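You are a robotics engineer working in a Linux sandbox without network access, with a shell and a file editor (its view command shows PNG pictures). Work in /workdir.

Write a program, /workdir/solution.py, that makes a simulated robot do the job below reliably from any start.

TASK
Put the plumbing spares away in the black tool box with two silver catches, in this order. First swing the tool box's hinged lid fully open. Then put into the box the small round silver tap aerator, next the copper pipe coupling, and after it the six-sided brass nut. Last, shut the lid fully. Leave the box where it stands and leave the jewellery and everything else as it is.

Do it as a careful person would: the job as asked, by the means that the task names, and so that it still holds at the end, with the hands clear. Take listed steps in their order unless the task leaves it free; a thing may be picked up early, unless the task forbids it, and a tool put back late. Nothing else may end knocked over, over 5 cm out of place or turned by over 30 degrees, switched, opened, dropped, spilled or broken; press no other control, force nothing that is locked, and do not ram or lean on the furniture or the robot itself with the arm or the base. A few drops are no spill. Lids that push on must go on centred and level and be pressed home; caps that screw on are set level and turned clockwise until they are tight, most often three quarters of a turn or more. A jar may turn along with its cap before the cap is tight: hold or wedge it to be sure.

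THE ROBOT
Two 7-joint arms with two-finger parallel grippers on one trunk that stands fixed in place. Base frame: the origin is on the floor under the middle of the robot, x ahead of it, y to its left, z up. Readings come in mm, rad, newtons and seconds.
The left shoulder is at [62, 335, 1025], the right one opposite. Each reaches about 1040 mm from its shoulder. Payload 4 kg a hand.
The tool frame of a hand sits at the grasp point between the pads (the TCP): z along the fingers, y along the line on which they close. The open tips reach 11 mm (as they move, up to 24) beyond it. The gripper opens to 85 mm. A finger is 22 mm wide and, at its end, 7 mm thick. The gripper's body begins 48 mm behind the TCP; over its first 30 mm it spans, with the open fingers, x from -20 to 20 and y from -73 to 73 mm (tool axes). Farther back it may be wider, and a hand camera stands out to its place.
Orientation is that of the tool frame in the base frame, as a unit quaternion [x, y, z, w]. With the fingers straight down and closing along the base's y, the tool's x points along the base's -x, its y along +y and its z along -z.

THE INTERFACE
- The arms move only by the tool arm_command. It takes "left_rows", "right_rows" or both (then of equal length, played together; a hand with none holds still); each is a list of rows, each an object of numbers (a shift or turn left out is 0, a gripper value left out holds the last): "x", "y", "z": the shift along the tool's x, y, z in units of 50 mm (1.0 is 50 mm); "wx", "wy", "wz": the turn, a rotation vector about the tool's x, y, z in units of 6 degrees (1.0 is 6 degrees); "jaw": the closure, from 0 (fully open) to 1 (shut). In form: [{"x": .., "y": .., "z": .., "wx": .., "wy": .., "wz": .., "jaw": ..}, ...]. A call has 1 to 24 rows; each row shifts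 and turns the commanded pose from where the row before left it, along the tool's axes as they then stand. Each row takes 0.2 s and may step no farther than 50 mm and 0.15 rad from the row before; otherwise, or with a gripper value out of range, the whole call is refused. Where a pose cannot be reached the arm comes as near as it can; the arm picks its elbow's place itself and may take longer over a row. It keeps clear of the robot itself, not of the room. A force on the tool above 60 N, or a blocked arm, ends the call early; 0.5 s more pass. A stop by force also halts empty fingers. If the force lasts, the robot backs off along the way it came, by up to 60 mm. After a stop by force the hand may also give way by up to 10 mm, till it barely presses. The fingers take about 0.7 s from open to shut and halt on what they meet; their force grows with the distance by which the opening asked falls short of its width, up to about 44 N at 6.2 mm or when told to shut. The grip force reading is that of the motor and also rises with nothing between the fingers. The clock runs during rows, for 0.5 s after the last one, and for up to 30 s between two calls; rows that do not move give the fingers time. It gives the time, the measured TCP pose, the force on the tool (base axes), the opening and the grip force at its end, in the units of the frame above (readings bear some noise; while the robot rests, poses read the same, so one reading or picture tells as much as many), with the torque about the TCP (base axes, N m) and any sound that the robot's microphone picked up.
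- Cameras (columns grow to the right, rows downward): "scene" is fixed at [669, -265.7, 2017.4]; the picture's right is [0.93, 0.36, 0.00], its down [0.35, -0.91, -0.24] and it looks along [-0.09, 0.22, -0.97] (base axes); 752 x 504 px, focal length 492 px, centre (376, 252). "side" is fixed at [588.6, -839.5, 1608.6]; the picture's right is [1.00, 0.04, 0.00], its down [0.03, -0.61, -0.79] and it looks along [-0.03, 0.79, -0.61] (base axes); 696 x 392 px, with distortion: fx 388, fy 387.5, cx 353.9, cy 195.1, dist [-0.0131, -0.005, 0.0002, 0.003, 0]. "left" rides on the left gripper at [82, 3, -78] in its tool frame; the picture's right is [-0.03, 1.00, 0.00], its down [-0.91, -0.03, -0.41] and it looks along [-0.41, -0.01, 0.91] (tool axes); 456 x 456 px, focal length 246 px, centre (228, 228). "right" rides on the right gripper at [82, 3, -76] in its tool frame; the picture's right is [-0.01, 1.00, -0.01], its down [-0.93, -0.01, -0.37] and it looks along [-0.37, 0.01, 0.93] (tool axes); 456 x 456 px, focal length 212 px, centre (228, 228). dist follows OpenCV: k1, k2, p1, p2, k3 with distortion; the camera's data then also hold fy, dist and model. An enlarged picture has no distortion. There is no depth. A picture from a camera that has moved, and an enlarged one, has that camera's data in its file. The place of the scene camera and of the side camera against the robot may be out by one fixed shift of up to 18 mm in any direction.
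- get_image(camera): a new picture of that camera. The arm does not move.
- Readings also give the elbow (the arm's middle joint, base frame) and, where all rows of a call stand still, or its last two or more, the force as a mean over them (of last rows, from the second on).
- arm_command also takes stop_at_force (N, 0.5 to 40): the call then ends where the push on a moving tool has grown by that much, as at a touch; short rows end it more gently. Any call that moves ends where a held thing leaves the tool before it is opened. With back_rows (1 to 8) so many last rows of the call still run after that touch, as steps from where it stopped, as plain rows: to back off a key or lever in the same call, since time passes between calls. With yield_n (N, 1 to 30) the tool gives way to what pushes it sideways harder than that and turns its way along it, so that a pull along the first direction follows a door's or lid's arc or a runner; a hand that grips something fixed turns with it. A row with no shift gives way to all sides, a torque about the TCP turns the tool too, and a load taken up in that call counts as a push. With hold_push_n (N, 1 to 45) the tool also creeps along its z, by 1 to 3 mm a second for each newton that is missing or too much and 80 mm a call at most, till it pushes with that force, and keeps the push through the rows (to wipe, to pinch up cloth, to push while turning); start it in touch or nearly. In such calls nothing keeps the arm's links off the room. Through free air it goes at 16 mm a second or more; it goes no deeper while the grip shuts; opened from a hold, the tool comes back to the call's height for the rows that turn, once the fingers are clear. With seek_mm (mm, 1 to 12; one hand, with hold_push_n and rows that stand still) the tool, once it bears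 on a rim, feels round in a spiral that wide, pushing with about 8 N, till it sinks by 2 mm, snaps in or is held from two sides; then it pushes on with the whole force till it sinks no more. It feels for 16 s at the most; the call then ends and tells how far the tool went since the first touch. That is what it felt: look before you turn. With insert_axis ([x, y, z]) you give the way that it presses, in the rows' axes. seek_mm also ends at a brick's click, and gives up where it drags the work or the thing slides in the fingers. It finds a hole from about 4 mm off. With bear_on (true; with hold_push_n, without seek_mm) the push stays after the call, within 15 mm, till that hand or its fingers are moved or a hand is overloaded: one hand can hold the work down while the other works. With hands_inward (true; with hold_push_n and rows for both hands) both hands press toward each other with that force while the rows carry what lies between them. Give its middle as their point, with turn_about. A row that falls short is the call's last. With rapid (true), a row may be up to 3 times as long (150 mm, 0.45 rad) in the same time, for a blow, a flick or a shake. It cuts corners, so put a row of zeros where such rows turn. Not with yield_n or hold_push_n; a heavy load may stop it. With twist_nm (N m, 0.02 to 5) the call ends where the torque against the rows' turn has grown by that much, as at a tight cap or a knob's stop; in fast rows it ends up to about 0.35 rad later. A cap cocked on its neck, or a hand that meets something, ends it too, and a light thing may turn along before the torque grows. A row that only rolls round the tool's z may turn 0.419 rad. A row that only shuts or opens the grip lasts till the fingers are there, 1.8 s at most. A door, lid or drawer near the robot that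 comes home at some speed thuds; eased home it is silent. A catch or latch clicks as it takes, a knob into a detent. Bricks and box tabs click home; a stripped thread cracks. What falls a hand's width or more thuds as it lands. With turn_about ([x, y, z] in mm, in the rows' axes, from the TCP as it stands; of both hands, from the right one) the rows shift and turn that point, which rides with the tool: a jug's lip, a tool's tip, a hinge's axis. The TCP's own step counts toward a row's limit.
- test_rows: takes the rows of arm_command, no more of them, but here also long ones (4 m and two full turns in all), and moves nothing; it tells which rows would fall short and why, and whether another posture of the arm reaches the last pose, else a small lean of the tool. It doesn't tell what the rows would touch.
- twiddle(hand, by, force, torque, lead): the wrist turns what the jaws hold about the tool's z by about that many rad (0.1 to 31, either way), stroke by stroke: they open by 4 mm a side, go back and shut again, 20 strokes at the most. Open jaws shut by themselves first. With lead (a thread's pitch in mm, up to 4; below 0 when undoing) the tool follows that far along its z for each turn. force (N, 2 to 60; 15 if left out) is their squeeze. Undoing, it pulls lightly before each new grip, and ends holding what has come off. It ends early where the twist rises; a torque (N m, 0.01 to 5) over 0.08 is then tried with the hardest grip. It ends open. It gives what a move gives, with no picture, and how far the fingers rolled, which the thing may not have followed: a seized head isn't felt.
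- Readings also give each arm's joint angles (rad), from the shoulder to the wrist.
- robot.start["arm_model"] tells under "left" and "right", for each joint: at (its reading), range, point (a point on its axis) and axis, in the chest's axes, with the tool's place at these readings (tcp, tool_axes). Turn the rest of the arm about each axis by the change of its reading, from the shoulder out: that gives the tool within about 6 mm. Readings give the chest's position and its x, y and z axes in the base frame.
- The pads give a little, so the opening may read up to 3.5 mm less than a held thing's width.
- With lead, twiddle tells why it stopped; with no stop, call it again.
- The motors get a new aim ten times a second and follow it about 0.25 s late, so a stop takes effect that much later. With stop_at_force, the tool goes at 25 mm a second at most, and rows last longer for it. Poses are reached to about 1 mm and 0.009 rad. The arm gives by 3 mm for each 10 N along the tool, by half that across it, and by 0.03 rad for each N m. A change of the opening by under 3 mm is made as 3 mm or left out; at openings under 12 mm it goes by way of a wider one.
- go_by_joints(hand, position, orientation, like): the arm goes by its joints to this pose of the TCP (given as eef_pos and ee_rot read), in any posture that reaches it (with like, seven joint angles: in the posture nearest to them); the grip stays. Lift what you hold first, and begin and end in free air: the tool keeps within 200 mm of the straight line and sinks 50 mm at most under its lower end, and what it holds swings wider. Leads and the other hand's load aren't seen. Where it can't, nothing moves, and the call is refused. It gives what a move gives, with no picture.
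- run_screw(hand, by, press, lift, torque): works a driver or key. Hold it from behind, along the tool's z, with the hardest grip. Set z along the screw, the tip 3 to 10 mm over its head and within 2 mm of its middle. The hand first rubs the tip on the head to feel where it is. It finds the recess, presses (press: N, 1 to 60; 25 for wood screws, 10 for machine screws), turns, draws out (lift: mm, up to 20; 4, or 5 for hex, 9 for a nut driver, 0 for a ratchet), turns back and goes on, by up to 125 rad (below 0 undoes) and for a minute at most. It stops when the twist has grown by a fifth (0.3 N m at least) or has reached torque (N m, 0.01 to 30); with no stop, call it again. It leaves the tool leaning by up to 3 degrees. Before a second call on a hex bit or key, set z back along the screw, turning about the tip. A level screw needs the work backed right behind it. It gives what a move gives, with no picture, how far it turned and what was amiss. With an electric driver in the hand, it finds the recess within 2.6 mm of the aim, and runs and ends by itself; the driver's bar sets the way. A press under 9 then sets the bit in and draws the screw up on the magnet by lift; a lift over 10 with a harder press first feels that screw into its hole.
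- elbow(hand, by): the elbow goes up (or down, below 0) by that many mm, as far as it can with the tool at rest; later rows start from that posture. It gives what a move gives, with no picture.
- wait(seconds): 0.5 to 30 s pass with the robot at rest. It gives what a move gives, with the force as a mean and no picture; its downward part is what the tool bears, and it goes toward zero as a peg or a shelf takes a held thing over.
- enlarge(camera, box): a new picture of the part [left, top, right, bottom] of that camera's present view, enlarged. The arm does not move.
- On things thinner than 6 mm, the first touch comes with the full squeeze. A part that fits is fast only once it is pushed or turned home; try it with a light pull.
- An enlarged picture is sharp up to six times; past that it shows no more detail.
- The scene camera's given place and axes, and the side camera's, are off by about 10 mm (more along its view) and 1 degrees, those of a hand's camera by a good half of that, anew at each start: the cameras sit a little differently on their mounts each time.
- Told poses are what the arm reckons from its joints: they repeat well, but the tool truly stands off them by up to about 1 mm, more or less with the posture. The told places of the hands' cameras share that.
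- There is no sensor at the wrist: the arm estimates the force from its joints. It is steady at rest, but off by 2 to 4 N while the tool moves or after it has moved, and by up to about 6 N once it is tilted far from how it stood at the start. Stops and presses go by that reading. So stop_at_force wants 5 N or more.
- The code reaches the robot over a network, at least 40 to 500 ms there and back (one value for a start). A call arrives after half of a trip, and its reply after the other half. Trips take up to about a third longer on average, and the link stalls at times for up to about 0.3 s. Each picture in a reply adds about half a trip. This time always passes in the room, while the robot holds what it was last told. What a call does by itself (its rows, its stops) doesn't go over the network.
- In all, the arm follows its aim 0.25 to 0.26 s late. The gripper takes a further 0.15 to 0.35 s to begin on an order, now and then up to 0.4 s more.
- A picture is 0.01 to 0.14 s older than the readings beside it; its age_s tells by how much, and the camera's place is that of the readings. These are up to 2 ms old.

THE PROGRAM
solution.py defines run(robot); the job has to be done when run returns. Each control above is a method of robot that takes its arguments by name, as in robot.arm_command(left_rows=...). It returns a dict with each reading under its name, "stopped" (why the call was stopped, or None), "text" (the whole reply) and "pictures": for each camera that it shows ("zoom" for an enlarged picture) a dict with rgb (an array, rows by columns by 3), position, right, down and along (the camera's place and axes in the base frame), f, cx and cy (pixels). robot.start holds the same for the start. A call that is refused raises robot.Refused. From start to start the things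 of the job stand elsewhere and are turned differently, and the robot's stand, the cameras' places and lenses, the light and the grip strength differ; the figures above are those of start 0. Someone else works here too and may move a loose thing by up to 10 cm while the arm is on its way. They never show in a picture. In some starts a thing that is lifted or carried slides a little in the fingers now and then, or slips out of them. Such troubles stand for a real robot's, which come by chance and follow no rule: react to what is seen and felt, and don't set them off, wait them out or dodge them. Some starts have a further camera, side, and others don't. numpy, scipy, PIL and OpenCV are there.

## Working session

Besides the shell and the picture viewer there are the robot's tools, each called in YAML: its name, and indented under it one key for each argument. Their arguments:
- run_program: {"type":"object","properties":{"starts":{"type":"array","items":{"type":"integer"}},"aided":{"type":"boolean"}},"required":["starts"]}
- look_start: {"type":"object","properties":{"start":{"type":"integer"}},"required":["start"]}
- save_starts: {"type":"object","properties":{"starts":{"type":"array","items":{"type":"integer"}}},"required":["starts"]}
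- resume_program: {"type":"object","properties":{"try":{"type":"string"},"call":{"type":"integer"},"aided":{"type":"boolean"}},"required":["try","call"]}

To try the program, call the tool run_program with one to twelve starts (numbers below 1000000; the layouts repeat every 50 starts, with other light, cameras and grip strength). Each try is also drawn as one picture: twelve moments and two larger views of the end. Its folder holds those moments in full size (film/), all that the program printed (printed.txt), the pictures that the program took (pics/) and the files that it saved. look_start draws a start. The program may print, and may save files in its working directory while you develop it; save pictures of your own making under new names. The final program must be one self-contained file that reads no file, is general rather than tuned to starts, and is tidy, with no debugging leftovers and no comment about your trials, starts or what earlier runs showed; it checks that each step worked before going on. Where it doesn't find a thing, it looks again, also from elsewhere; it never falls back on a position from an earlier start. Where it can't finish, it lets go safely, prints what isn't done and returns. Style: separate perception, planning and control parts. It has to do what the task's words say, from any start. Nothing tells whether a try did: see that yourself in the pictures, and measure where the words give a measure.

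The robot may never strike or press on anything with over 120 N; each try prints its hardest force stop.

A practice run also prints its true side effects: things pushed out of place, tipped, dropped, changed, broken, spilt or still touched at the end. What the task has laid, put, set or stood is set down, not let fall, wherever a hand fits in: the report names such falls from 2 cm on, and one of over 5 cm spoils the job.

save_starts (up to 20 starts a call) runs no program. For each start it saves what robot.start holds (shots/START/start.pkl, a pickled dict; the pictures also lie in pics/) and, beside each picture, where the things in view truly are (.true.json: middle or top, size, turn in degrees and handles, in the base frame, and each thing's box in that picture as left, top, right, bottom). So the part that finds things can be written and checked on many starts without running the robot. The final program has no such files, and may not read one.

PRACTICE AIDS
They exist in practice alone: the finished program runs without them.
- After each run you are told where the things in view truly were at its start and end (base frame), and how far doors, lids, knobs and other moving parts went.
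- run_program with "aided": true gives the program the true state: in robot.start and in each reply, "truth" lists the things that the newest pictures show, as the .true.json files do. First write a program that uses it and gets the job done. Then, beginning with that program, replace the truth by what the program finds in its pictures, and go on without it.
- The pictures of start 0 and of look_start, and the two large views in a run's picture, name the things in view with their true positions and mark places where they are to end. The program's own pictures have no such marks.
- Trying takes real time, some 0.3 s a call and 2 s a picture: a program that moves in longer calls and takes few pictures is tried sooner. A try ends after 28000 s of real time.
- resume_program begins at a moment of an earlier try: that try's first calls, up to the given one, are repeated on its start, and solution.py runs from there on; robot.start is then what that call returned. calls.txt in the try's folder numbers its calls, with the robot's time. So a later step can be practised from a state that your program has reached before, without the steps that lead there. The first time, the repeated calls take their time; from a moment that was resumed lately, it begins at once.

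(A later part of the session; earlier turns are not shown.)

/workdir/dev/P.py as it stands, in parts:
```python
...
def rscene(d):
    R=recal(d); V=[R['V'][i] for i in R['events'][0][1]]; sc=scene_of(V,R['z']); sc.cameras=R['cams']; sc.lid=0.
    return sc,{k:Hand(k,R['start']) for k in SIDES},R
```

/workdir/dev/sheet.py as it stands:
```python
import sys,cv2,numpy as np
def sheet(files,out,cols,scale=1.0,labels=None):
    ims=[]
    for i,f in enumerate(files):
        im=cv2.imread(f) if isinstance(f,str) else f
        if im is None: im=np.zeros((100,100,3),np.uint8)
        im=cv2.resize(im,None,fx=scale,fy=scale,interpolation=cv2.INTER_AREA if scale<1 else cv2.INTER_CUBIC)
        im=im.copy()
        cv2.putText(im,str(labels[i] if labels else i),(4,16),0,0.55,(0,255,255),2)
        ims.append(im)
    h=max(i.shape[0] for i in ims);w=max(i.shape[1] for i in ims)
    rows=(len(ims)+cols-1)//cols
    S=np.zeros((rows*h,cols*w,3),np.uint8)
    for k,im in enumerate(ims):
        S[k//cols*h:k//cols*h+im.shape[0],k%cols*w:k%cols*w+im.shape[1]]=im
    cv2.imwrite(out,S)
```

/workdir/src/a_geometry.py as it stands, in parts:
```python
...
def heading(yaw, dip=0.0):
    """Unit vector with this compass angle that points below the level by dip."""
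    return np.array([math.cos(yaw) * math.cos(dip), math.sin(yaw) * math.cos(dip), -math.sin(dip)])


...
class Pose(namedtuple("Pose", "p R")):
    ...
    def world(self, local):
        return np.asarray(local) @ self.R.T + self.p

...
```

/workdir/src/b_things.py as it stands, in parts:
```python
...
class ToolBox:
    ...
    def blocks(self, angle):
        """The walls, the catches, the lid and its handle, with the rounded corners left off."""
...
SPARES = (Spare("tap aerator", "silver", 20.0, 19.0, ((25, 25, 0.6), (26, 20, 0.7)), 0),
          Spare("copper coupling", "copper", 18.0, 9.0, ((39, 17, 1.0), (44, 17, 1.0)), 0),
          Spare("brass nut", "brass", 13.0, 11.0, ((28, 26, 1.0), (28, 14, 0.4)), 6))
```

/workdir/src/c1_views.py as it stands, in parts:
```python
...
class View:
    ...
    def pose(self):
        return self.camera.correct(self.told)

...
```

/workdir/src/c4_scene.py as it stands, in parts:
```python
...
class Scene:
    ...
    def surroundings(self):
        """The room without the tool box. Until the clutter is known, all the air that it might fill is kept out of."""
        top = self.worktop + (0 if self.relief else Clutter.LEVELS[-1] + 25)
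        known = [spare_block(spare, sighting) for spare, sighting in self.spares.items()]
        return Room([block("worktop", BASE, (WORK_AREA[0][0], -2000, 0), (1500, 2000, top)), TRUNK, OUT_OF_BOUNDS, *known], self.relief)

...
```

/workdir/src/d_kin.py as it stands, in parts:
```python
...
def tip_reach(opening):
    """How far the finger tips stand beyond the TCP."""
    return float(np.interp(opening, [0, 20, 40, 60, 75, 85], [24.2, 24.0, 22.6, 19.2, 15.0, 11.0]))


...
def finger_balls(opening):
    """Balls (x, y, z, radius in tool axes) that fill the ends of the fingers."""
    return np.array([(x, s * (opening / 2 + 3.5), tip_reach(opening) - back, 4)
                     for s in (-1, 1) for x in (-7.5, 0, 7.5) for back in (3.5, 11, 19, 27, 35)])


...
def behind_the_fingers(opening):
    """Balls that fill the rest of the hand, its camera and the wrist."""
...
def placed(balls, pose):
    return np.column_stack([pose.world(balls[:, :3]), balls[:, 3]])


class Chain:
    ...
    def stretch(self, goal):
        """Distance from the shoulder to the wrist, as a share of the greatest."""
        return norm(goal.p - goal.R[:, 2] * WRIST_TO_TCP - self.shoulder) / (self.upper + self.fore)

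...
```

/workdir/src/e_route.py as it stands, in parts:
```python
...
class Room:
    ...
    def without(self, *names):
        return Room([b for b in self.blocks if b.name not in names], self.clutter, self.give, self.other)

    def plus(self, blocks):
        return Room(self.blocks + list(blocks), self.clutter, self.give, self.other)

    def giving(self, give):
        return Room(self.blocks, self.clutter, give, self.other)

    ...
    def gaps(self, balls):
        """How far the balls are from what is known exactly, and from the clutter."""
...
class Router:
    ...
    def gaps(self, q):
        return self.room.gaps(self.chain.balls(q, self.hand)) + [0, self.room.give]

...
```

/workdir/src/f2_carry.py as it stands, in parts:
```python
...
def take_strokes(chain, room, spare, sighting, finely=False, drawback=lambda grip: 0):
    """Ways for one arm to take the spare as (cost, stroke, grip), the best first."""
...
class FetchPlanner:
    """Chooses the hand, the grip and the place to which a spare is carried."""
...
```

View /workdir/view/l1.png

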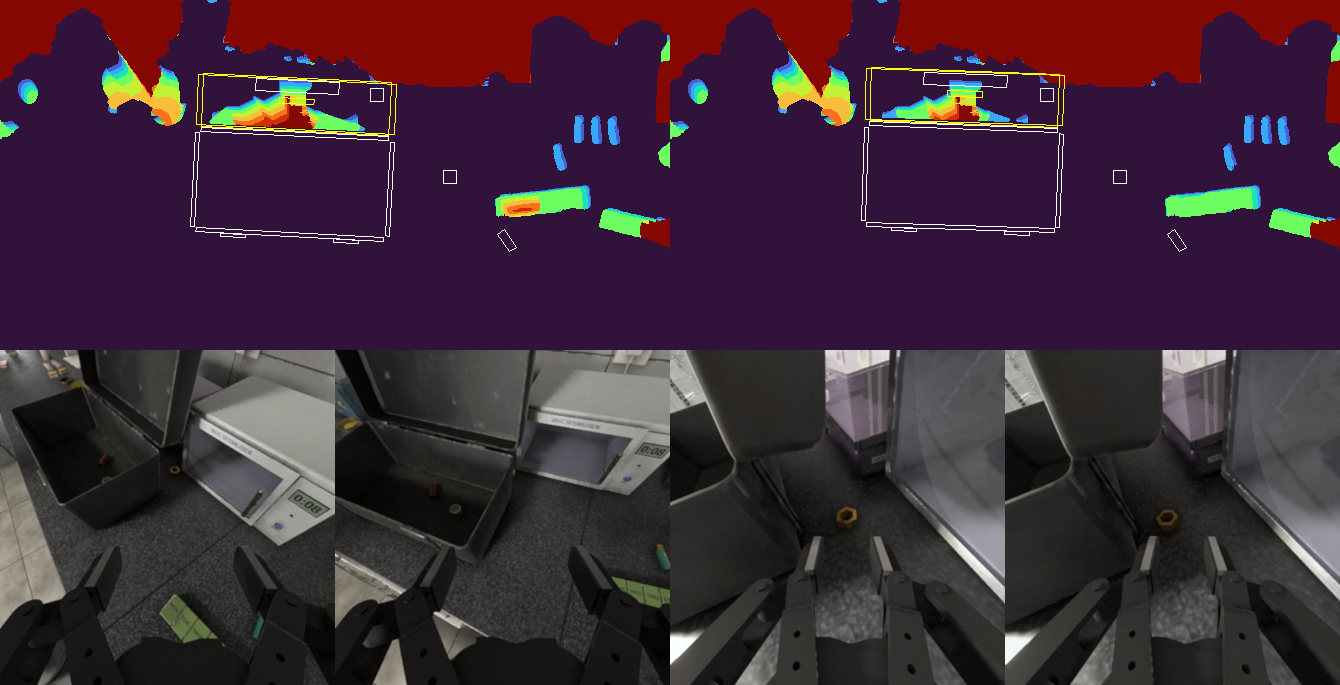

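```bash
cd /workdir/dev; cat > v4.py <<'E'
from P import *
sc,H,R=rscene(int(sys.argv[1])); sp=SPARES[int(sys.argv[2])]; pl=FetchPlanner(sc,list(H.values())); s=sc.spares[sp]; print(math.degrees(s.yaw),s.xy)
room=sc.surroundings().plus(sc.box.blocks(0)).giving(30)
for c,st,g in itertools.islice(take_strokes(H['right'].chain,room,sp,s,True),14):
    z=g.pose.R[:,2]; b=math.atan2(z[1],z[0]); low=g.pose.world([-11,0,tip_reach(g.width)])-g.centre
    print('%.0f bearing %.0f tilt %d roll %.0f ahead %.1f'%(c,math.degrees(b),g.tilt,math.degrees(g.pose.R[2,1]),low@heading(b)),room.without(sp.name).gaps(placed(behind_the_fingers(g.opening),g.pose)),room.without(sp.name,'worktop').gaps(placed(finger_balls(g.opening),g.pose)),'%.3f'%H['right'].chain.stretch(g.pose))
E
python v4.py 179 2; python - <<'E'
import cv2,glob
f=sorted(glob.glob('/workdir/runs/042_start179/film/*')); print(f)
a=cv2.imread(f[0]); b=cv2.imread([x for x in f if 'end' not in x][-1]); print(a.shape)
import numpy as np
cv2.imwrite('/workdir/view/l1.png',np.hstack([a,cv2.resize(b,a.shape[1::-1])]))
E
```

```text
-0.7145532385578701 [889.26 -35.13]
68 bearing 64 tilt 60 roll -0 ahead -1.5 [  2.82 -13.  ] [46.54  0.  ] 0.962
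70 bearing 64 tilt 66 roll -0 ahead -0.0 [ 3.33 -9.  ] [46.32 -1.2 ] 0.955
76 bearing 64 tilt 66 roll -0 ahead 5.1 [  2.64 -13.  ] [48.32 -6.  ] 0.958
77 bearing 69 tilt 66 roll -0 ahead -0.0 [  5.12 -18.19] [48.21 -2.  ] 0.987
78 bearing 65 tilt 66 roll 9 ahead -0.0 [  3.88 -13.  ] [45.65  0.39] 0.958
80 bearing 64 tilt 60 roll -9 ahead -1.5 [  3.78 -13.  ] [48.07 -2.  ] 0.965
80 bearing 66 tilt 54 roll -9 ahead -2.9 [  3.57 -15.  ] [48.89 -2.  ] 0.983
81 bearing 63 tilt 66 roll -9 ahead -0.0 [  3.7 -13. ] [47.38 -2.  ] 0.950
88 bearing 64 tilt 60 roll -9 ahead 3.7 [  2.53 -15.  ] [50.48 -8.  ] 0.968
88 bearing 63 tilt 66 roll -9 ahead 5.1 [  2.52 -13.  ] [49.78 -8.  ] 0.954
89 bearing 66 tilt 54 roll -9 ahead 2.2 [  2.68 -19.  ] [51.3 -8. ] 0.987
91 bearing 68 tilt 66 roll -9 ahead 5.1 [  7.7 -19. ] [51.13 -8.  ] 0.985
['/workdir/runs/042_start179/film/00_0s.png', '/workdir/runs/042_start179/film/01_19s.png', '/workdir/runs/042_start179/film/02_40s.png', '/workdir/runs/042_start179/film/03_62s.png', '/workdir/runs/042_start179/film/04_82s.png', '/workdir/runs/042_start179/film/05_104s.png', '/workdir/runs/042_start179/film/06_129s.png', '/workdir/runs/042_start179/film/07_158s.png', '/workdir/runs/042_start179/film/08_182s.png', '/workdir/runs/042_start179/film/09_216s.png', '/workdir/runs/042_start179/film/10_266s.png', '/workdir/runs/042_start179/film/11_310s.png']
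(400, 640, 3)
```

View /workdir/runs/042_start179/film.png

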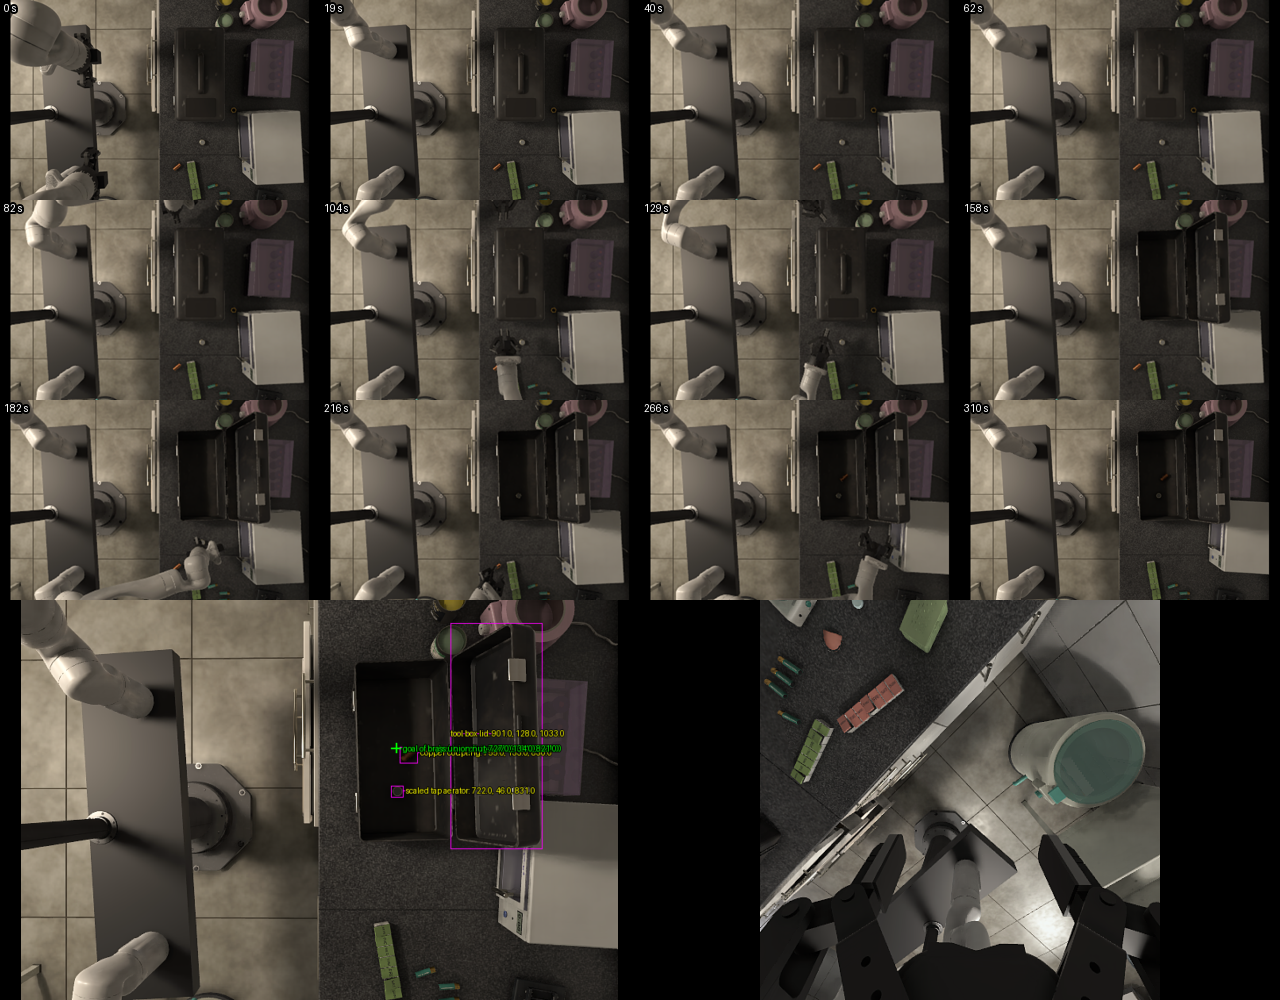

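```bash
cd /workdir && wc -l src/*.py && cat src/a_geometry.py src/b_things.py src/e_route.py
```

```text
  120 src/a_geometry.py
   58 src/b_things.py
  173 src/c1_views.py
  107 src/c2_box.py
  250 src/c3_worktop.py
   83 src/c4_scene.py
  154 src/d_kin.py
  111 src/e_route.py
  132 src/f1_lid.py
  223 src/f2_carry.py
   35 src/f3_views.py
  135 src/g_rig.py
  173 src/h1_look.py
  195 src/h2_lid.py
  126 src/h3_spares.py
 2075 total
import functools
import itertools
import math
from collections import namedtuple

import cv2
import numpy as np
from scipy import ndimage, optimize, stats
from scipy.spatial.transform import Rotation

# ----------------------------------------------------------------------------
# Geometry
# ----------------------------------------------------------------------------

EYE = np.eye(3)
AHEAD, LEFT, UP = EYE
SIDES = ("left", "right")
rad = math.radians


class Trouble(Exception):
    """A step of the job could not be done."""


def unit(v):
    v = np.asarray(v, float)
    return v / math.sqrt(v @ v)


def cross(a, b):
    return np.array([a[1] * b[2] - a[2] * b[1], a[2] * b[0] - a[0] * b[2], a[0] * b[1] - a[1] * b[0]])


def norm(v):
    return float(np.linalg.norm(v))


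def angle_between(a, b, period=2 * math.pi):
    return abs((a - b + period / 2) % period - period / 2)


def turn(vector):
    """Rotation matrix of a rotation vector."""
    return cv2.Rodrigues(np.asarray(vector, float))[0]


def turn_vector(matrix):
    return cv2.Rodrigues(np.ascontiguousarray(matrix))[0].ravel()


def heading(yaw, dip=0.0):
    """Unit vector with this compass angle that points below the level by dip."""
    return np.array([math.cos(yaw) * math.cos(dip), math.sin(yaw) * math.cos(dip), -math.sin(dip)])


def axes_zx(z, x):
    """Axes with this z, and x as near as can be to the one given."""
    z = unit(z)
    x = unit(x - z * (x @ z))
    return np.column_stack([x, cross(z, x), z])


def axes_zy(z, y):
    return axes_zx(z, cross(y, z))


class Pose(namedtuple("Pose", "p R")):
    """A place in mm and a matrix whose columns are the axes."""

    def world(self, local):
        return np.asarray(local) @ self.R.T + self.p

    def local(self, world):
        return (np.asarray(world) - self.p) @ self.R

    def shifted(self, by):
        return Pose(self.p + by, self.R)

    def turned(self, vector, about):
        T = turn(vector)
        return Pose(about + T @ (self.p - about), T @ self.R)

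    def then(self, other):
        return Pose(self.world(other.p), self.R @ other.R)

    def inverse(self):
        return Pose(-self.p @ self.R, self.R.T)


def placing(local, world, R):
    """The pose with axes R that has its point `local` at `world`."""
    return Pose(world - R @ np.asarray(local, float), R)


def sample(corners, mm=40.0, angle=0.13):
    """Poses along straight legs through the corners, without the first corner."""
    poses = []
    for a, b in zip(corners, corners[1:]):
        swing = turn_vector(a.R.T @ b.R)
        n = max(1, math.ceil(max(norm(b.p - a.p) / mm, norm(swing) / angle) - 1e-6))
        poses += [Pose(a.p + (b.p - a.p) * i / n, a.R @ turn(swing * i / n)) for i in range(1, n)] + [b]
    return poses


class Block(namedtuple("Block", "name pose half")):
    """A cuboid: its middle, its axes and its half sizes."""

    def corners(self):
        return self.pose.world(np.array(list(itertools.product((-1, 1), repeat=3))) * self.half)

    def distance(self, points):
        d = np.abs(self.pose.local(points)) - self.half
        return np.linalg.norm(np.maximum(d, 0), axis=-1) + np.minimum(d.max(axis=-1), 0)


def block(name, pose, low, high):
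    low, high = np.array(low, float), np.array(high, float)
    return Block(name, Pose(pose.world((low + high) / 2), pose.R), (high - low) / 2)


# ----------------------------------------------------------------------------
# The things of the job
# ----------------------------------------------------------------------------


class ToolBox:
    """The tool box. Its origin is the middle of the hinge, x points to the catches, y runs along the hinge."""

    HINGE_HEIGHT = 124.0
    REAR, FRONT, END = 2.0, 211.0, 199.0
    MIDDLE = (REAR + FRONT) / 2
    SEAM, LID_TOP = -1.0, 54.0
    HANDLE_TOP, HANDLE_WIDTH, HANDLE_END = 73.0, 22.5, 83.0
    WALL, FLOOR = 8.0, 4.0
    AJAR, OPEN = rad(2.3), rad(105)

    def __init__(self, x, y, yaw, worktop):
        self.centre, self.yaw, self.worktop = np.array([x, y]), yaw, worktop
        self.front, self.along = heading(yaw), heading(yaw + math.pi / 2)
        hinge = np.array([x, y, worktop + self.HINGE_HEIGHT]) - self.front * self.MIDDLE
        self.pose = Pose(hinge, np.column_stack([self.front, self.along, UP]))

    def toward(self, other, share):
        """This box after it has slid this share of the way to where the other stands."""
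        yaw = self.yaw + share * math.remainder(other.yaw - self.yaw, 2 * math.pi)
        return ToolBox(*(self.centre + share * (other.centre - self.centre)), yaw, self.worktop)

    def lid(self, angle):
        return self.pose.turned(-self.along * angle, self.pose.p)

    def ground_plan(self, margin=0.0):
        return block("box", self.pose, (self.REAR - margin, -self.END - margin, -self.HINGE_HEIGHT), (self.FRONT + margin, self.END + margin, 0))

    def covers(self, xy, margin=0.0):
        return self.ground_plan(margin).distance([*xy, self.worktop + 60]) < 0

    def blocks(self, angle):
        """The walls, the catches, the lid and its handle, with the rounded corners left off."""
        rear, front, end, foot, wall, cut = self.REAR, self.FRONT, self.END, -self.HINGE_HEIGHT, self.WALL, 11.0
        lid, top, grip = self.lid(angle), self.LID_TOP, self.HANDLE_WIDTH / 2
        return [block("box", self.pose, (rear, cut - end, foot), (rear + wall, end - cut, 0)),
                block("box", self.pose, (front - wall, cut - end, foot), (front, end - cut, 0)),
                block("box", self.pose, (rear + cut, -end, foot), (front - cut, wall - end, 0)),
                block("box", self.pose, (rear + cut, end - wall, foot), (front - cut, end, 0)),
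                block("box", self.pose, (front, 88, -55), (front + 7, 138, -4)),
                block("box", self.pose, (front, -138, -55), (front + 7, -88, -4)),
                block("lid", lid, (rear, cut - end, 0), (front, end - cut, top)),
                block("lid", lid, (rear + cut, 1 - end, 0), (front - cut, end - 1, top)),
                block("lid", lid, (front, -35, 0), (front + 6, 35, 10)),
                block("handle", lid, (self.MIDDLE - grip, -self.HANDLE_END, top), (self.MIDDLE + grip, self.HANDLE_END, self.HANDLE_TOP))]


Spare = namedtuple("Spare", "name metal height look_height outlines corners")
SPARES = (Spare("tap aerator", "silver", 20.0, 19.0, ((25, 25, 0.6), (26, 20, 0.7)), 0),
          Spare("copper coupling", "copper", 18.0, 9.0, ((39, 17, 1.0), (44, 17, 1.0)), 0),
          Spare("brass nut", "brass", 13.0, 11.0, ((28, 26, 1.0), (28, 14, 0.4)), 6))


# ----------------------------------------------------------------------------
# Planning: ways through free air
# ----------------------------------------------------------------------------


class Room:
    """What an arm has to keep clear of: cuboids, the balls of the other arm, and the clutter.

    The clutter is drawn too large where it is hard to see, so close work may reach into it by `give`."""

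    def __init__(self, blocks, clutter=None, give=0.0, other=None):
        self.blocks, self.clutter, self.give, self.other = list(blocks), clutter, give, other
        self.R = np.array([b.pose.R for b in self.blocks])
        self.p = np.array([b.pose.p @ b.pose.R for b in self.blocks])[:, None]
        self.half = np.array([b.half for b in self.blocks])[:, None]

    def without(self, *names):
        return Room([b for b in self.blocks if b.name not in names], self.clutter, self.give, self.other)

    def plus(self, blocks):
        return Room(self.blocks + list(blocks), self.clutter, self.give, self.other)

    def giving(self, give):
        return Room(self.blocks, self.clutter, give, self.other)

    def beside(self, other):
        return Room(self.blocks, self.clutter, self.give, other[other[:, 3] > 5])

    def gaps(self, balls):
        """How far the balls are from what is known exactly, and from the clutter."""
        d = np.abs(balls[:, :3] @ self.R - self.p) - self.half
        outside = np.maximum(d, 0)
        exact = (np.sqrt((outside * outside).sum(axis=2)) + np.minimum(d.max(axis=2), 0) - balls[:, 3]).min()
        if self.other is not None:
            mine = balls[balls[:, 3] > 5]
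            apart = np.linalg.norm(mine[:, None, :3] - self.other[:, :3], axis=2) - mine[:, 3:] - self.other[:, 3]
            exact = min(exact, apart.min() - 25)
        return np.array([exact, 1000.0 if self.clutter is None else (self.clutter.distance(balls[:, :3]) - balls[:, 3]).min()])

    def clearance(self, balls):
        return float((self.gaps(balls) + [0, self.give]).min())


def way_out(pose, back, up):
    """The corners of a way that draws the hand back along its fingers and then lifts it."""
    drawn = pose.shifted(-pose.R[:, 2] * back)
    return [pose] + [drawn] * bool(back and up) + [drawn.shifted(UP * up)] * bool(up)


class Router:
    """Finds ways through free air for one arm, of the least `cost` where no plain way is open."""

    PLAIN_WAYS = 3

    def __init__(self, chain, hand, room, cost=len, margin=25.0):
        self.chain, self.hand, self.room, self.cost, self.margin = chain, hand, room, cost, margin

    def gaps(self, q):
        return self.room.gaps(self.chain.balls(q, self.hand)) + [0, self.room.give]

    def route(self, q, start, goal, accept, tries=None):
        """Poses that lead to the goal and end in a posture that `accept` takes, or None."""
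        for poses in itertools.islice(self._candidates(q, start, goal), tries):
            postures = self.chain.follow(poses, q)
            if postures and self.chain.is_upright(postures[-1]) and self._is_free([q] + postures) and accept(postures[-1]):
                return poses
        return None

    def _is_free(self, postures):
        first, last = self.gaps(postures[0]), self.gaps(postures[-1])
        for i, (a, b) in enumerate(zip(postures, postures[1:])):
            wanted = np.minimum(self.margin, np.minimum(first + 2 * i, last + 2 * (len(postures) - 2 - i)) - [1, 8])
            if (self.gaps(b) < wanted).any() or (self.gaps((a + b) / 2) < wanted).any():
                return False
        return last[0] > 0

    def _by_joints(self, postures):
        legs = [np.linspace(a, b, 1 + math.ceil(norm(b - a) / 0.2), endpoint=False) for a, b in zip(postures, postures[1:])]
        return [self.chain.forward(q)[0] for q in np.vstack(legs)[1:]]

    def _candidates(self, q, start, goal):
        rise = (goal.p - start.p) @ UP
        lifts = [(0, 0), (max(rise, 0), max(-rise, 0)), (max(rise, 0) + 40, max(-rise, 0) + 40),
                 (0, 80), (80, 0), (80, 80), (0, 180), (180, 0), (180, 80), (80, 180), (180, 180), (0, 300), (300, 0), (300, 300)]
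        ways = [(way_out(start, back, a), way_out(goal, back, b)[::-1]) for back in (0, 90) for a, b in lifts]
        yield from (sample(head + tail) for head, tail in ways[:self.PLAIN_WAYS])
        detours, ends = [head + tail for head, tail in ways[self.PLAIN_WAYS:]], []
        for head, tail in ways:
            raised = self.chain.follow([start] + sample(head), q)
            ends += [(head, raised[-1], posture, tail) for posture in self.chain.postures(tail[0]) if raised]
        detours += [head + self._by_joints([a, b]) + tail for head, a, b, tail in ends]
        yield from sorted(map(sample, detours), key=self.cost)
        yield from sorted(map(sample, self._by_chance(ends)), key=self.cost)

    def _by_chance(self, ends):
        """Ways through postures drawn at random in which the arm is folded up."""
        chance = np.random.default_rng(0)
        for i, (head, a, b, tail) in zip(range(80), itertools.cycle(ends)):
            vias = [p + chance.normal(size=7) * [0.2, 0, 0, 0, 0.3, 0.25, 0.1] * min(i / 20, 1.5) for p in (a, b)]
            for via in vias:
                via[1], via[3] = chance.uniform(0.15, 0.4), chance.uniform(0.7, 1.4)
            vias = [np.clip(p, self.chain.low + 0.2, self.chain.high - 0.2) for p in vias]
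            yield head + self._by_joints([a, *(vias, vias[:1], vias[1:])[chance.integers(3)], b]) + tail


def exposure(scene, load, poses):
    """How much is risked if the load slips on this way: more the longer and higher it is, and most beyond the worktop's edge."""
    places = [pose.world(load[:3]) for pose in poses]
    return sum(((z - scene.worktop) / 400) ** 2 + 2 * (scene.clutter.inland(xy) < 0 and not scene.box.covers(xy)) for *xy, z in places)
```

```bash
cd /workdir && cat src/f2_carry.py src/g_rig.py
```

```text
# ----------------------------------------------------------------------------
# Planning: taking and putting the spares
# ----------------------------------------------------------------------------

STAND_OFF = 75.0
TIP_GAP = 2.5
TILTS = (0, 12, -12, 24, 36, 48, 60)


class Grip(namedtuple("Grip", "pose tilt centre lift width opening out")):
    """A hand around a spare, whose centre lies `lift` above what it rests on. The hand comes and goes in the direction `out`."""

    @property
    def stand_off(self):
        return self.pose.shifted(self.out * STAND_OFF)

    @property
    def load(self):
        """A ball around the spare, in the tool's axes."""
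        return np.array([*self.pose.local(self.centre), 20.0])

    def is_like(self, other):
        return norm(self.centre - other.centre) < 12 and abs(self.pose.R[:, 1] @ other.pose.R[:, 1]) > math.cos(rad(35))

    def moved_to(self, xy):
        shift = np.array([*(xy - self.centre[:2]), 0])
        return self._replace(pose=self.pose.shifted(shift), centre=self.centre + shift)


def leaning(bearing, tilt):
    """Tool axes that close level, with the fingers tilted from the plumb line toward the bearing."""
    return np.column_stack([heading(bearing, -tilt), heading(bearing - math.pi / 2), heading(bearing, math.pi / 2 - tilt)])


def bearing_from(chain, place):
    return math.atan2(place[1] - chain.shoulder[1], place[0] - chain.shoulder[0])


def ways_to_hold(spare, sighting, step):
    """The bearings of the hand that suit the spare, each with the width that is gripped, the length along the pads and a cost."""
    if sighting.is_round:
        period = 360 / spare.corners if spare.corners else 1
        return [(sighting.yaw + rad(a), sighting.length, sighting.length, angle_between(a, 0, period) / 7) for a in range(0, 360, step)]
    sizes = (sighting.width, sighting.length)
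    return [(sighting.yaw + rad(k * 90 + skew), sizes[k % 2] + abs(skew) / 3, sizes[1 - k % 2], 6 * (k % 2) + (skew / 6) ** 2)
            for k in range(4) for skew in range(-15, 16, step)]


def grips(spare, sighting, finely):
    """Grips on the spare, each with a cost. The fine choice also has rolled, off-centre and narrow ones."""
    lift = spare.height / 2
    centre = np.array([*sighting.xy, sighting.floor + lift])
    if finely:
        choices = itertools.product(ways_to_hold(spare, sighting, 5), range(-24, 73, 6), (0, 9, -9), (0, 1, -1), (11,))
    else:
        choices = itertools.product(ways_to_hold(spare, sighting, 15), TILTS, (0,), (0,), (20, 11))
    for (bearing, width, length, cost), tilt, roll, slide, play in choices:
        side = 1 if tilt >= 0 else -1
        R = leaning(bearing, rad(tilt))
        R = turn(heading(bearing) * rad(roll)) @ R if roll else R
        ahead = slide * (length / 2 - 8) - side * FINGER_HALF_WIDTH * (1 - abs(tilt) / 45)
        up = TIP_GAP - lift + abs(R[2, 1]) * (width + play) / 2
        pose = placing((-side * FINGER_HALF_WIDTH, 0, tip_reach(width)), centre + UP * up + heading(bearing) * ahead, R)
        cost += (tilt / 20) ** 2 + 0.7 * (20 - play) + abs(roll) + 5 * abs(slide)
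        yield Grip(pose, tilt, centre, lift, width, width + play, -R[:, 2]), cost


def take_strokes(chain, room, spare, sighting, finely=False, drawback=lambda grip: 0):
    """Ways for one arm to take the spare as (cost, stroke, grip), the best first."""
    room = room.without(spare.name)
    beside = room.without("worktop")
    choices = []
    for grip, cost in grips(spare, sighting, finely):
        facing, stretch = grip.pose.R[:, 1] @ heading(bearing_from(chain, grip.centre) - math.pi / 2), chain.stretch(grip.pose)
        if facing > -0.8 and stretch < FULL_STRETCH:
            fingers = beside.gaps(placed(finger_balls(grip.opening), grip.pose))
            body = room.gaps(placed(behind_the_fingers(grip.opening), grip.pose))
            cost += 2 * (1 - facing) + 60 * max(stretch - 0.93, 0) + 2 * max(10 - fingers.min(), 0) + 0.4 * np.maximum([15, 35] - body, 0).sum()
            if min(fingers[0], body[0]) > 2:
                choices.append((cost + drawback(grip), grip))
                plumb = grip._replace(out=UP)
                if fingers.min() > 15 and drawback(plumb) < drawback(grip) - 1:
                    choices.append((cost + drawback(plumb) + 0.5, plumb))
    for cost, grip in sorted(choices, key=lambda c: c[0]):
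        steps = [(pose, room) for pose in [grip.stand_off, *sample([grip.stand_off, grip.pose], mm=19)]]
        stroke = Stroke(steps, behind_the_fingers(grip.opening), 2.0)
        if stroke.feasible(chain):
            yield cost, stroke, grip


def put_strokes(chain, room, grip, spots, height):
    """Ways to lower the held spare from this height onto one of the spots; gives the tool's last pose."""
    balls, beside = behind_the_fingers(grip.opening), room.without("worktop")
    ends = np.vstack([finger_balls(grip.opening), grip.load])
    choices = itertools.product(enumerate(spots), range(-105, 106, 15), (*TILTS, 18, 30, 42))
    for (_, spot), twist, tilt in sorted(choices, key=lambda c: c[0][0] / 2 + abs(c[1]) / 15 + abs(c[2] - grip.tilt)):
        pose = placing(grip.load[:3], spot + UP * grip.lift, leaning(bearing_from(chain, spot) + rad(twist), rad(tilt)))
        if chain.stretch(pose) > 0.975 or room.clearance(placed(balls, pose)) < 8:
            continue
        for out in (UP, pose.R[:, 2] / pose.R[2, 2]):
            way = [pose.shifted(out * up) for up in np.linspace(height, 0, 6)]
            stroke = Stroke([(step, room) for step in way], balls, 8.0)
            if all(beside.gaps(placed(ends, step))[0] > 4 for step in way) and stroke.feasible(chain):
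                yield stroke, pose
                break


def spots_in_box(box, taken):
    """Places on the floor of the box, first those near its middle and well away from what lies there."""
    def cost(spot):
        x, y, _ = np.abs(box.pose.local(spot) - [box.MIDDLE, 0, 0])
        return 2 * x + y + sum(8 * max(70 - norm(spot[:2] - xy), 0) for xy in taken)

    offsets = itertools.product((0, -30, 30, -55, 55), range(-150, 151, 30))
    spots = [box.pose.world([box.MIDDLE + x, y, box.FLOOR - box.HINGE_HEIGHT]) for x, y in offsets]
    return sorted((spot for spot in spots if all(norm(spot[:2] - xy) > 36 for xy in taken)), key=cost)


def spots_on_worktop(scene):
    """Places with bare worktop all round, and with free air above them also when the lid stands open."""
    clutter, stride = scene.clutter, np.s_[::20, ::20]
    spots = clutter.GRID.at(scene.worktop)[stride][shrink(grow(clutter.bare, 2), 25)[stride]].astype(float)
    blocks = scene.box.blocks(scene.box.OPEN) + [spare_block(*item) for item in scene.spares.items()]
    return [spot for spot in spots if min(b.distance(spot + UP * up) for b in blocks for up in (0, 150, 300)) > 70]


# ----------------------------------------------------------------------------
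# Planning: which hand carries a spare, and where to
# ----------------------------------------------------------------------------

OVER_THE_RIM = 165.0
PUT_CHOICES = 10
SAFE_EXPOSURE = 5.0
EASY_COST, AWKWARD_COST = 15.0, 25.0
Fetch = namedtuple("Fetch", "cost hand stroke grip posture puts", defaults=[None, ()])


def least_cost(fetches):
    return min((fetch.cost for fetch in fetches), default=math.inf)


class FetchPlanner:
    """Chooses the hand, the grip and the place to which a spare is carried."""

    def __init__(self, scene, hands):
        self.scene, self.hands, self.failed = scene, hands, []

    def is_in_the_lids_way(self, spare):
        """Whether the spare could hardly be taken from where it lies once the lid stands open."""
        later = least_cost(self.takes(spare, ToolBox.OPEN))
        return later > AWKWARD_COST and later > least_cost(self.takes(spare, self.scene.lid)) + 10

    def takes(self, spare, lid):
        """The best few ways for each hand to take the spare, with the lid at this angle."""
        found = []
        for finely in (False, True):
            if least_cost(found) > EASY_COST:
                for hand in self.hands:
                    strokes = take_strokes(hand.chain, self._room(lid), spare, self.scene.spares[spare], finely, self._drawback)
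                    found += [Fetch(cost, hand, stroke, grip) for cost, stroke, grip in itertools.islice(strokes, 3)]
        return found

    def into_box(self, spare, takes):
        return self._with_puts(spare, takes, self._spots_in_box(spare), OVER_THE_RIM)

    def aside(self, spare, takes):
        """Ways to carry the spare to a bare place at which a hand that reaches well into the box can take it."""
        sighting, room = self.scene.spares[spare], self._room(ToolBox.OPEN)
        grip, _ = next(grips(spare, sighting, False))
        targets = self._spots_in_box(spare)[::2]
        reach = {hand.chain: sum(any(put_strokes(hand.chain, room, grip, [spot], OVER_THE_RIM)) for spot in targets) for hand in self.hands}

        def cost_for(chain, spot):
            there = sighting._replace(xy=spot[:2], yaw=bearing_from(chain, spot))
            return next(take_strokes(chain, room, spare, there), [math.inf])[0] + 10 / reach[chain] if reach[chain] else math.inf

        def cost(spot):
            return min(cost_for(chain, spot) for chain in reach) + norm(spot[:2] - sighting.xy) / 80 + 6 * self.scene.clutter.brink(spot)

        rated = sorted(((cost(spot), spot) for spot in spots_on_worktop(self.scene)), key=lambda pair: pair[0])
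        return self._with_puts(spare, takes, [spot for rating, spot in rated if rating < AWKWARD_COST + 5], STAND_OFF)

    def _drawback(self, grip):
        """What speaks against a grip: that one like it has failed, or that it draws the spare toward the worktop's edge."""
        brink = self.scene.clutter.brink
        return 8 * (sum(map(grip.is_like, self.failed)) + max(brink(grip.centre + grip.out * STAND_OFF) - brink(grip.centre), 0))

    def _room(self, lid):
        return self.scene.surroundings().plus(self.scene.box.blocks(lid)).giving(30)

    def _spots_in_box(self, spare):
        return spots_in_box(self.scene.box, [s.xy for other, s in self.scene.spares.items() if other != spare])

    def _with_puts(self, spare, takes, spots, height):
        """Those of the takes after which the hand has a way to one of the spots, the best first."""
        room, unable, whole = self._room(self.scene.lid).without(spare.name), set(), []
        for fetch in sorted(takes, key=lambda fetch: fetch.cost):
            chain = fetch.hand.chain
            puts = chain not in unable and list(itertools.islice(put_strokes(chain, room, fetch.grip, spots, height), PUT_CHOICES))
            if puts:
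                whole += [fetch._replace(cost=fetch.cost + 8 / len(puts), posture=q, puts=puts) for q in fetch.stroke.postures(chain)]
            else:
                unable.add(chain)
        kept = list(filter(None, (self._routed(fetch, room, fetch.puts, Router.PLAIN_WAYS) for fetch in whole)))
        for hand in self.hands:
            for fetch in [fetch for fetch in whole if fetch.hand is hand][:3]:
                if fetch.cost + EASY_COST < least_cost(kept):
                    puts = sorted(fetch.puts, key=lambda put: min(norm(q - fetch.posture) for q in put[0].postures(hand.chain)))
                    kept += filter(None, [self._routed(fetch, room, puts[:2], None)])
        return sorted(kept, key=lambda fetch: fetch.cost + norm(fetch.hand.pose.p - fetch.grip.centre) / 300)

    def _routed(self, fetch, room, puts, tries):
        """The fetch with the safest of these puts first and the risk of its way in the cost, or None if no way is found."""
        chain, load = fetch.hand.chain, fetch.grip.load
        router = Router(chain, np.vstack([hand_balls(fetch.grip.width), load]), room.giving(0), functools.partial(exposure, self.scene, load))
        least, best = math.inf, None
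        for stroke, pose in puts:
            way = least > SAFE_EXPOSURE and router.route(fetch.posture, fetch.stroke.start, stroke.start, functools.partial(stroke.works_from, chain), tries)
            if way and router.cost(way) < least:
                least, best = router.cost(way), (stroke, pose)
        return best and fetch._replace(cost=fetch.cost + max(least - SAFE_EXPOSURE, 0) / 2, puts=[best, *fetch.puts])


# ----------------------------------------------------------------------------
# Control: the robot
# ----------------------------------------------------------------------------

ROWS_PER_CALL = 24
EMPTY_OPENING = 7.0
PAD_GIVE = 0.8


class Slip(Trouble):
    """What a hand held has left it."""


class Hand:
    """One arm with its latest readings, the pose that it was last told and a ball around what it holds."""

    def __init__(self, side, start):
        self.side = side
        chest = Pose(np.array(start["chest position"], float), np.array(start["chest axes"], float).T)
        self.chain = Chain(start["arm_model"][side], chest)
        self.read(start)
        self.aim, self.load, self.visited = self.pose, None, []

    def read(self, reply):
        def value(name):
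            return np.array(reply[f"{self.side}_{name}"], float)

        self.pose = Pose(value("eef_pos"), Rotation.from_quat(value("ee_rot")).as_matrix())
        self.q = value("joint angles")
        self.force = value("mean force" if f"{self.side}_mean force" in reply else "ft_force")
        self.opening = float(value("gripper_width"))

    def balls(self):
        return np.vstack([hand_balls(self.opening)] + ([] if self.load is None else [self.load]))

    def body(self):
        return self.chain.balls(self.q, self.balls())


class Rig:
    """Plays poses on the two arms."""

    def __init__(self, robot):
        self.robot = robot
        self.hands = {side: Hand(side, robot.start) for side in SIDES}
        self.clicked = False

    def other(self, hand):
        return self.hands[SIDES[hand.side == "left"]]

    def take(self, reply):
        """Reads a reply; tells whether the call ran through as it was asked."""
        text = reply["text"]
        self.clicked |= "click" in text
        for hand in self.hands.values():
            hand.read(reply)
            if reply["stopped"] or f"{hand.side} hand out of reach" in text:
                hand.aim = hand.pose
        for hand in self.hands.values():
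            if hand.load is not None and hand.opening < EMPTY_OPENING:
                hand.load = None
                raise Slip("a spare slipped out of the fingers")
        return not reply["stopped"] and "out of reach" not in text

    def play(self, paths, settle=0, **options):
        """Plays one row for each pose of each hand's path, and `settle` still rows after them."""
        count = max(map(len, paths.values())) + settle
        for first in range(0, count, ROWS_PER_CALL):
            rows = {}
            for hand, poses in paths.items():
                rows[f"{hand.side}_rows"] = [
                    self._row(hand, poses[min(i, len(poses) - 1)]) for i in range(first, min(count, first + ROWS_PER_CALL))]
            if not self.take(self.robot.arm_command(**rows, **options)):
                return False
        return True

    def move(self, hand, *corners, mm=40.0, angle=0.13, **options):
        return self.play({hand: sample([hand.aim, *corners], mm, angle)}, **options)

    def move_together(self, goals, mm=10.0, angle=0.03, **options):
        n = max(len(sample([hand.aim, goal], mm, angle)) for hand, goal in goals.items())
        paths = {}
        for hand, goal in goals.items():
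            swing = turn_vector(hand.aim.R.T @ goal.R)
            paths[hand] = [Pose(hand.aim.p + (goal.p - hand.aim.p) * i / n, hand.aim.R @ turn(swing * i / n)) for i in range(1, n + 1)]
        return self.play(paths, **options)

    def feel(self, hand, goal):
        """Moves gently toward the goal till the hand has been stopped twice at the same place; tells whether it was."""
        for _ in range(5):
            before = hand.pose.p
            if self.move(hand, goal, mm=2, stop_at_force=6):
                return False
            if norm(hand.pose.p - before) < 1:
                break
        return True

    def withdraw(self, goals, mm=5.0):
        """Moves away from a contact, again if the call is cut short as the load comes off."""
        return any(self.move_together(goals, mm=mm, angle=0.06, settle=1) for _ in range(3))

    def set_opening(self, opening, *hands):
        rows = [{"jaw": float(np.clip(1 - opening / FULL_OPENING, 0, 1))}, {"x": 0.0}, {"x": 0.0}]
        if any(abs(hand.opening - opening) > 2 for hand in hands):
            self.take(self.robot.arm_command(**{f"{hand.side}_rows": rows for hand in hands}))

    def release(self, hand):
        hand.load = None
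        self.set_opening(hand.opening + 14, hand)

    def let_go(self):
        """Lowers whatever a hand still holds till it rests, and leaves it there."""
        for hand in self.hands.values():
            if hand.load is not None:
                above, hand.load = hand.pose, None
                self.feel(hand, above.shifted(-UP * 500))
                self.release(hand)
                self.withdraw({hand: above}, mm=20)

    def raise_elbow(self, hand):
        self.take(self.robot.elbow(hand=hand.side, by=300))

    def picture(self, camera, window=None):
        if window is None:
            return self.robot.get_image(camera=camera)["pictures"][camera]
        return self.robot.enlarge(camera=camera, box=window)["pictures"]["zoom"]

    @staticmethod
    def _row(hand, pose):
        shift = hand.aim.local(pose.p) / 50
        swing = turn_vector(hand.aim.R.T @ pose.R) / rad(6)
        hand.aim = pose
        return dict(zip(("x", "y", "z", "wx", "wy", "wz"), map(float, [*shift, *swing])))
```

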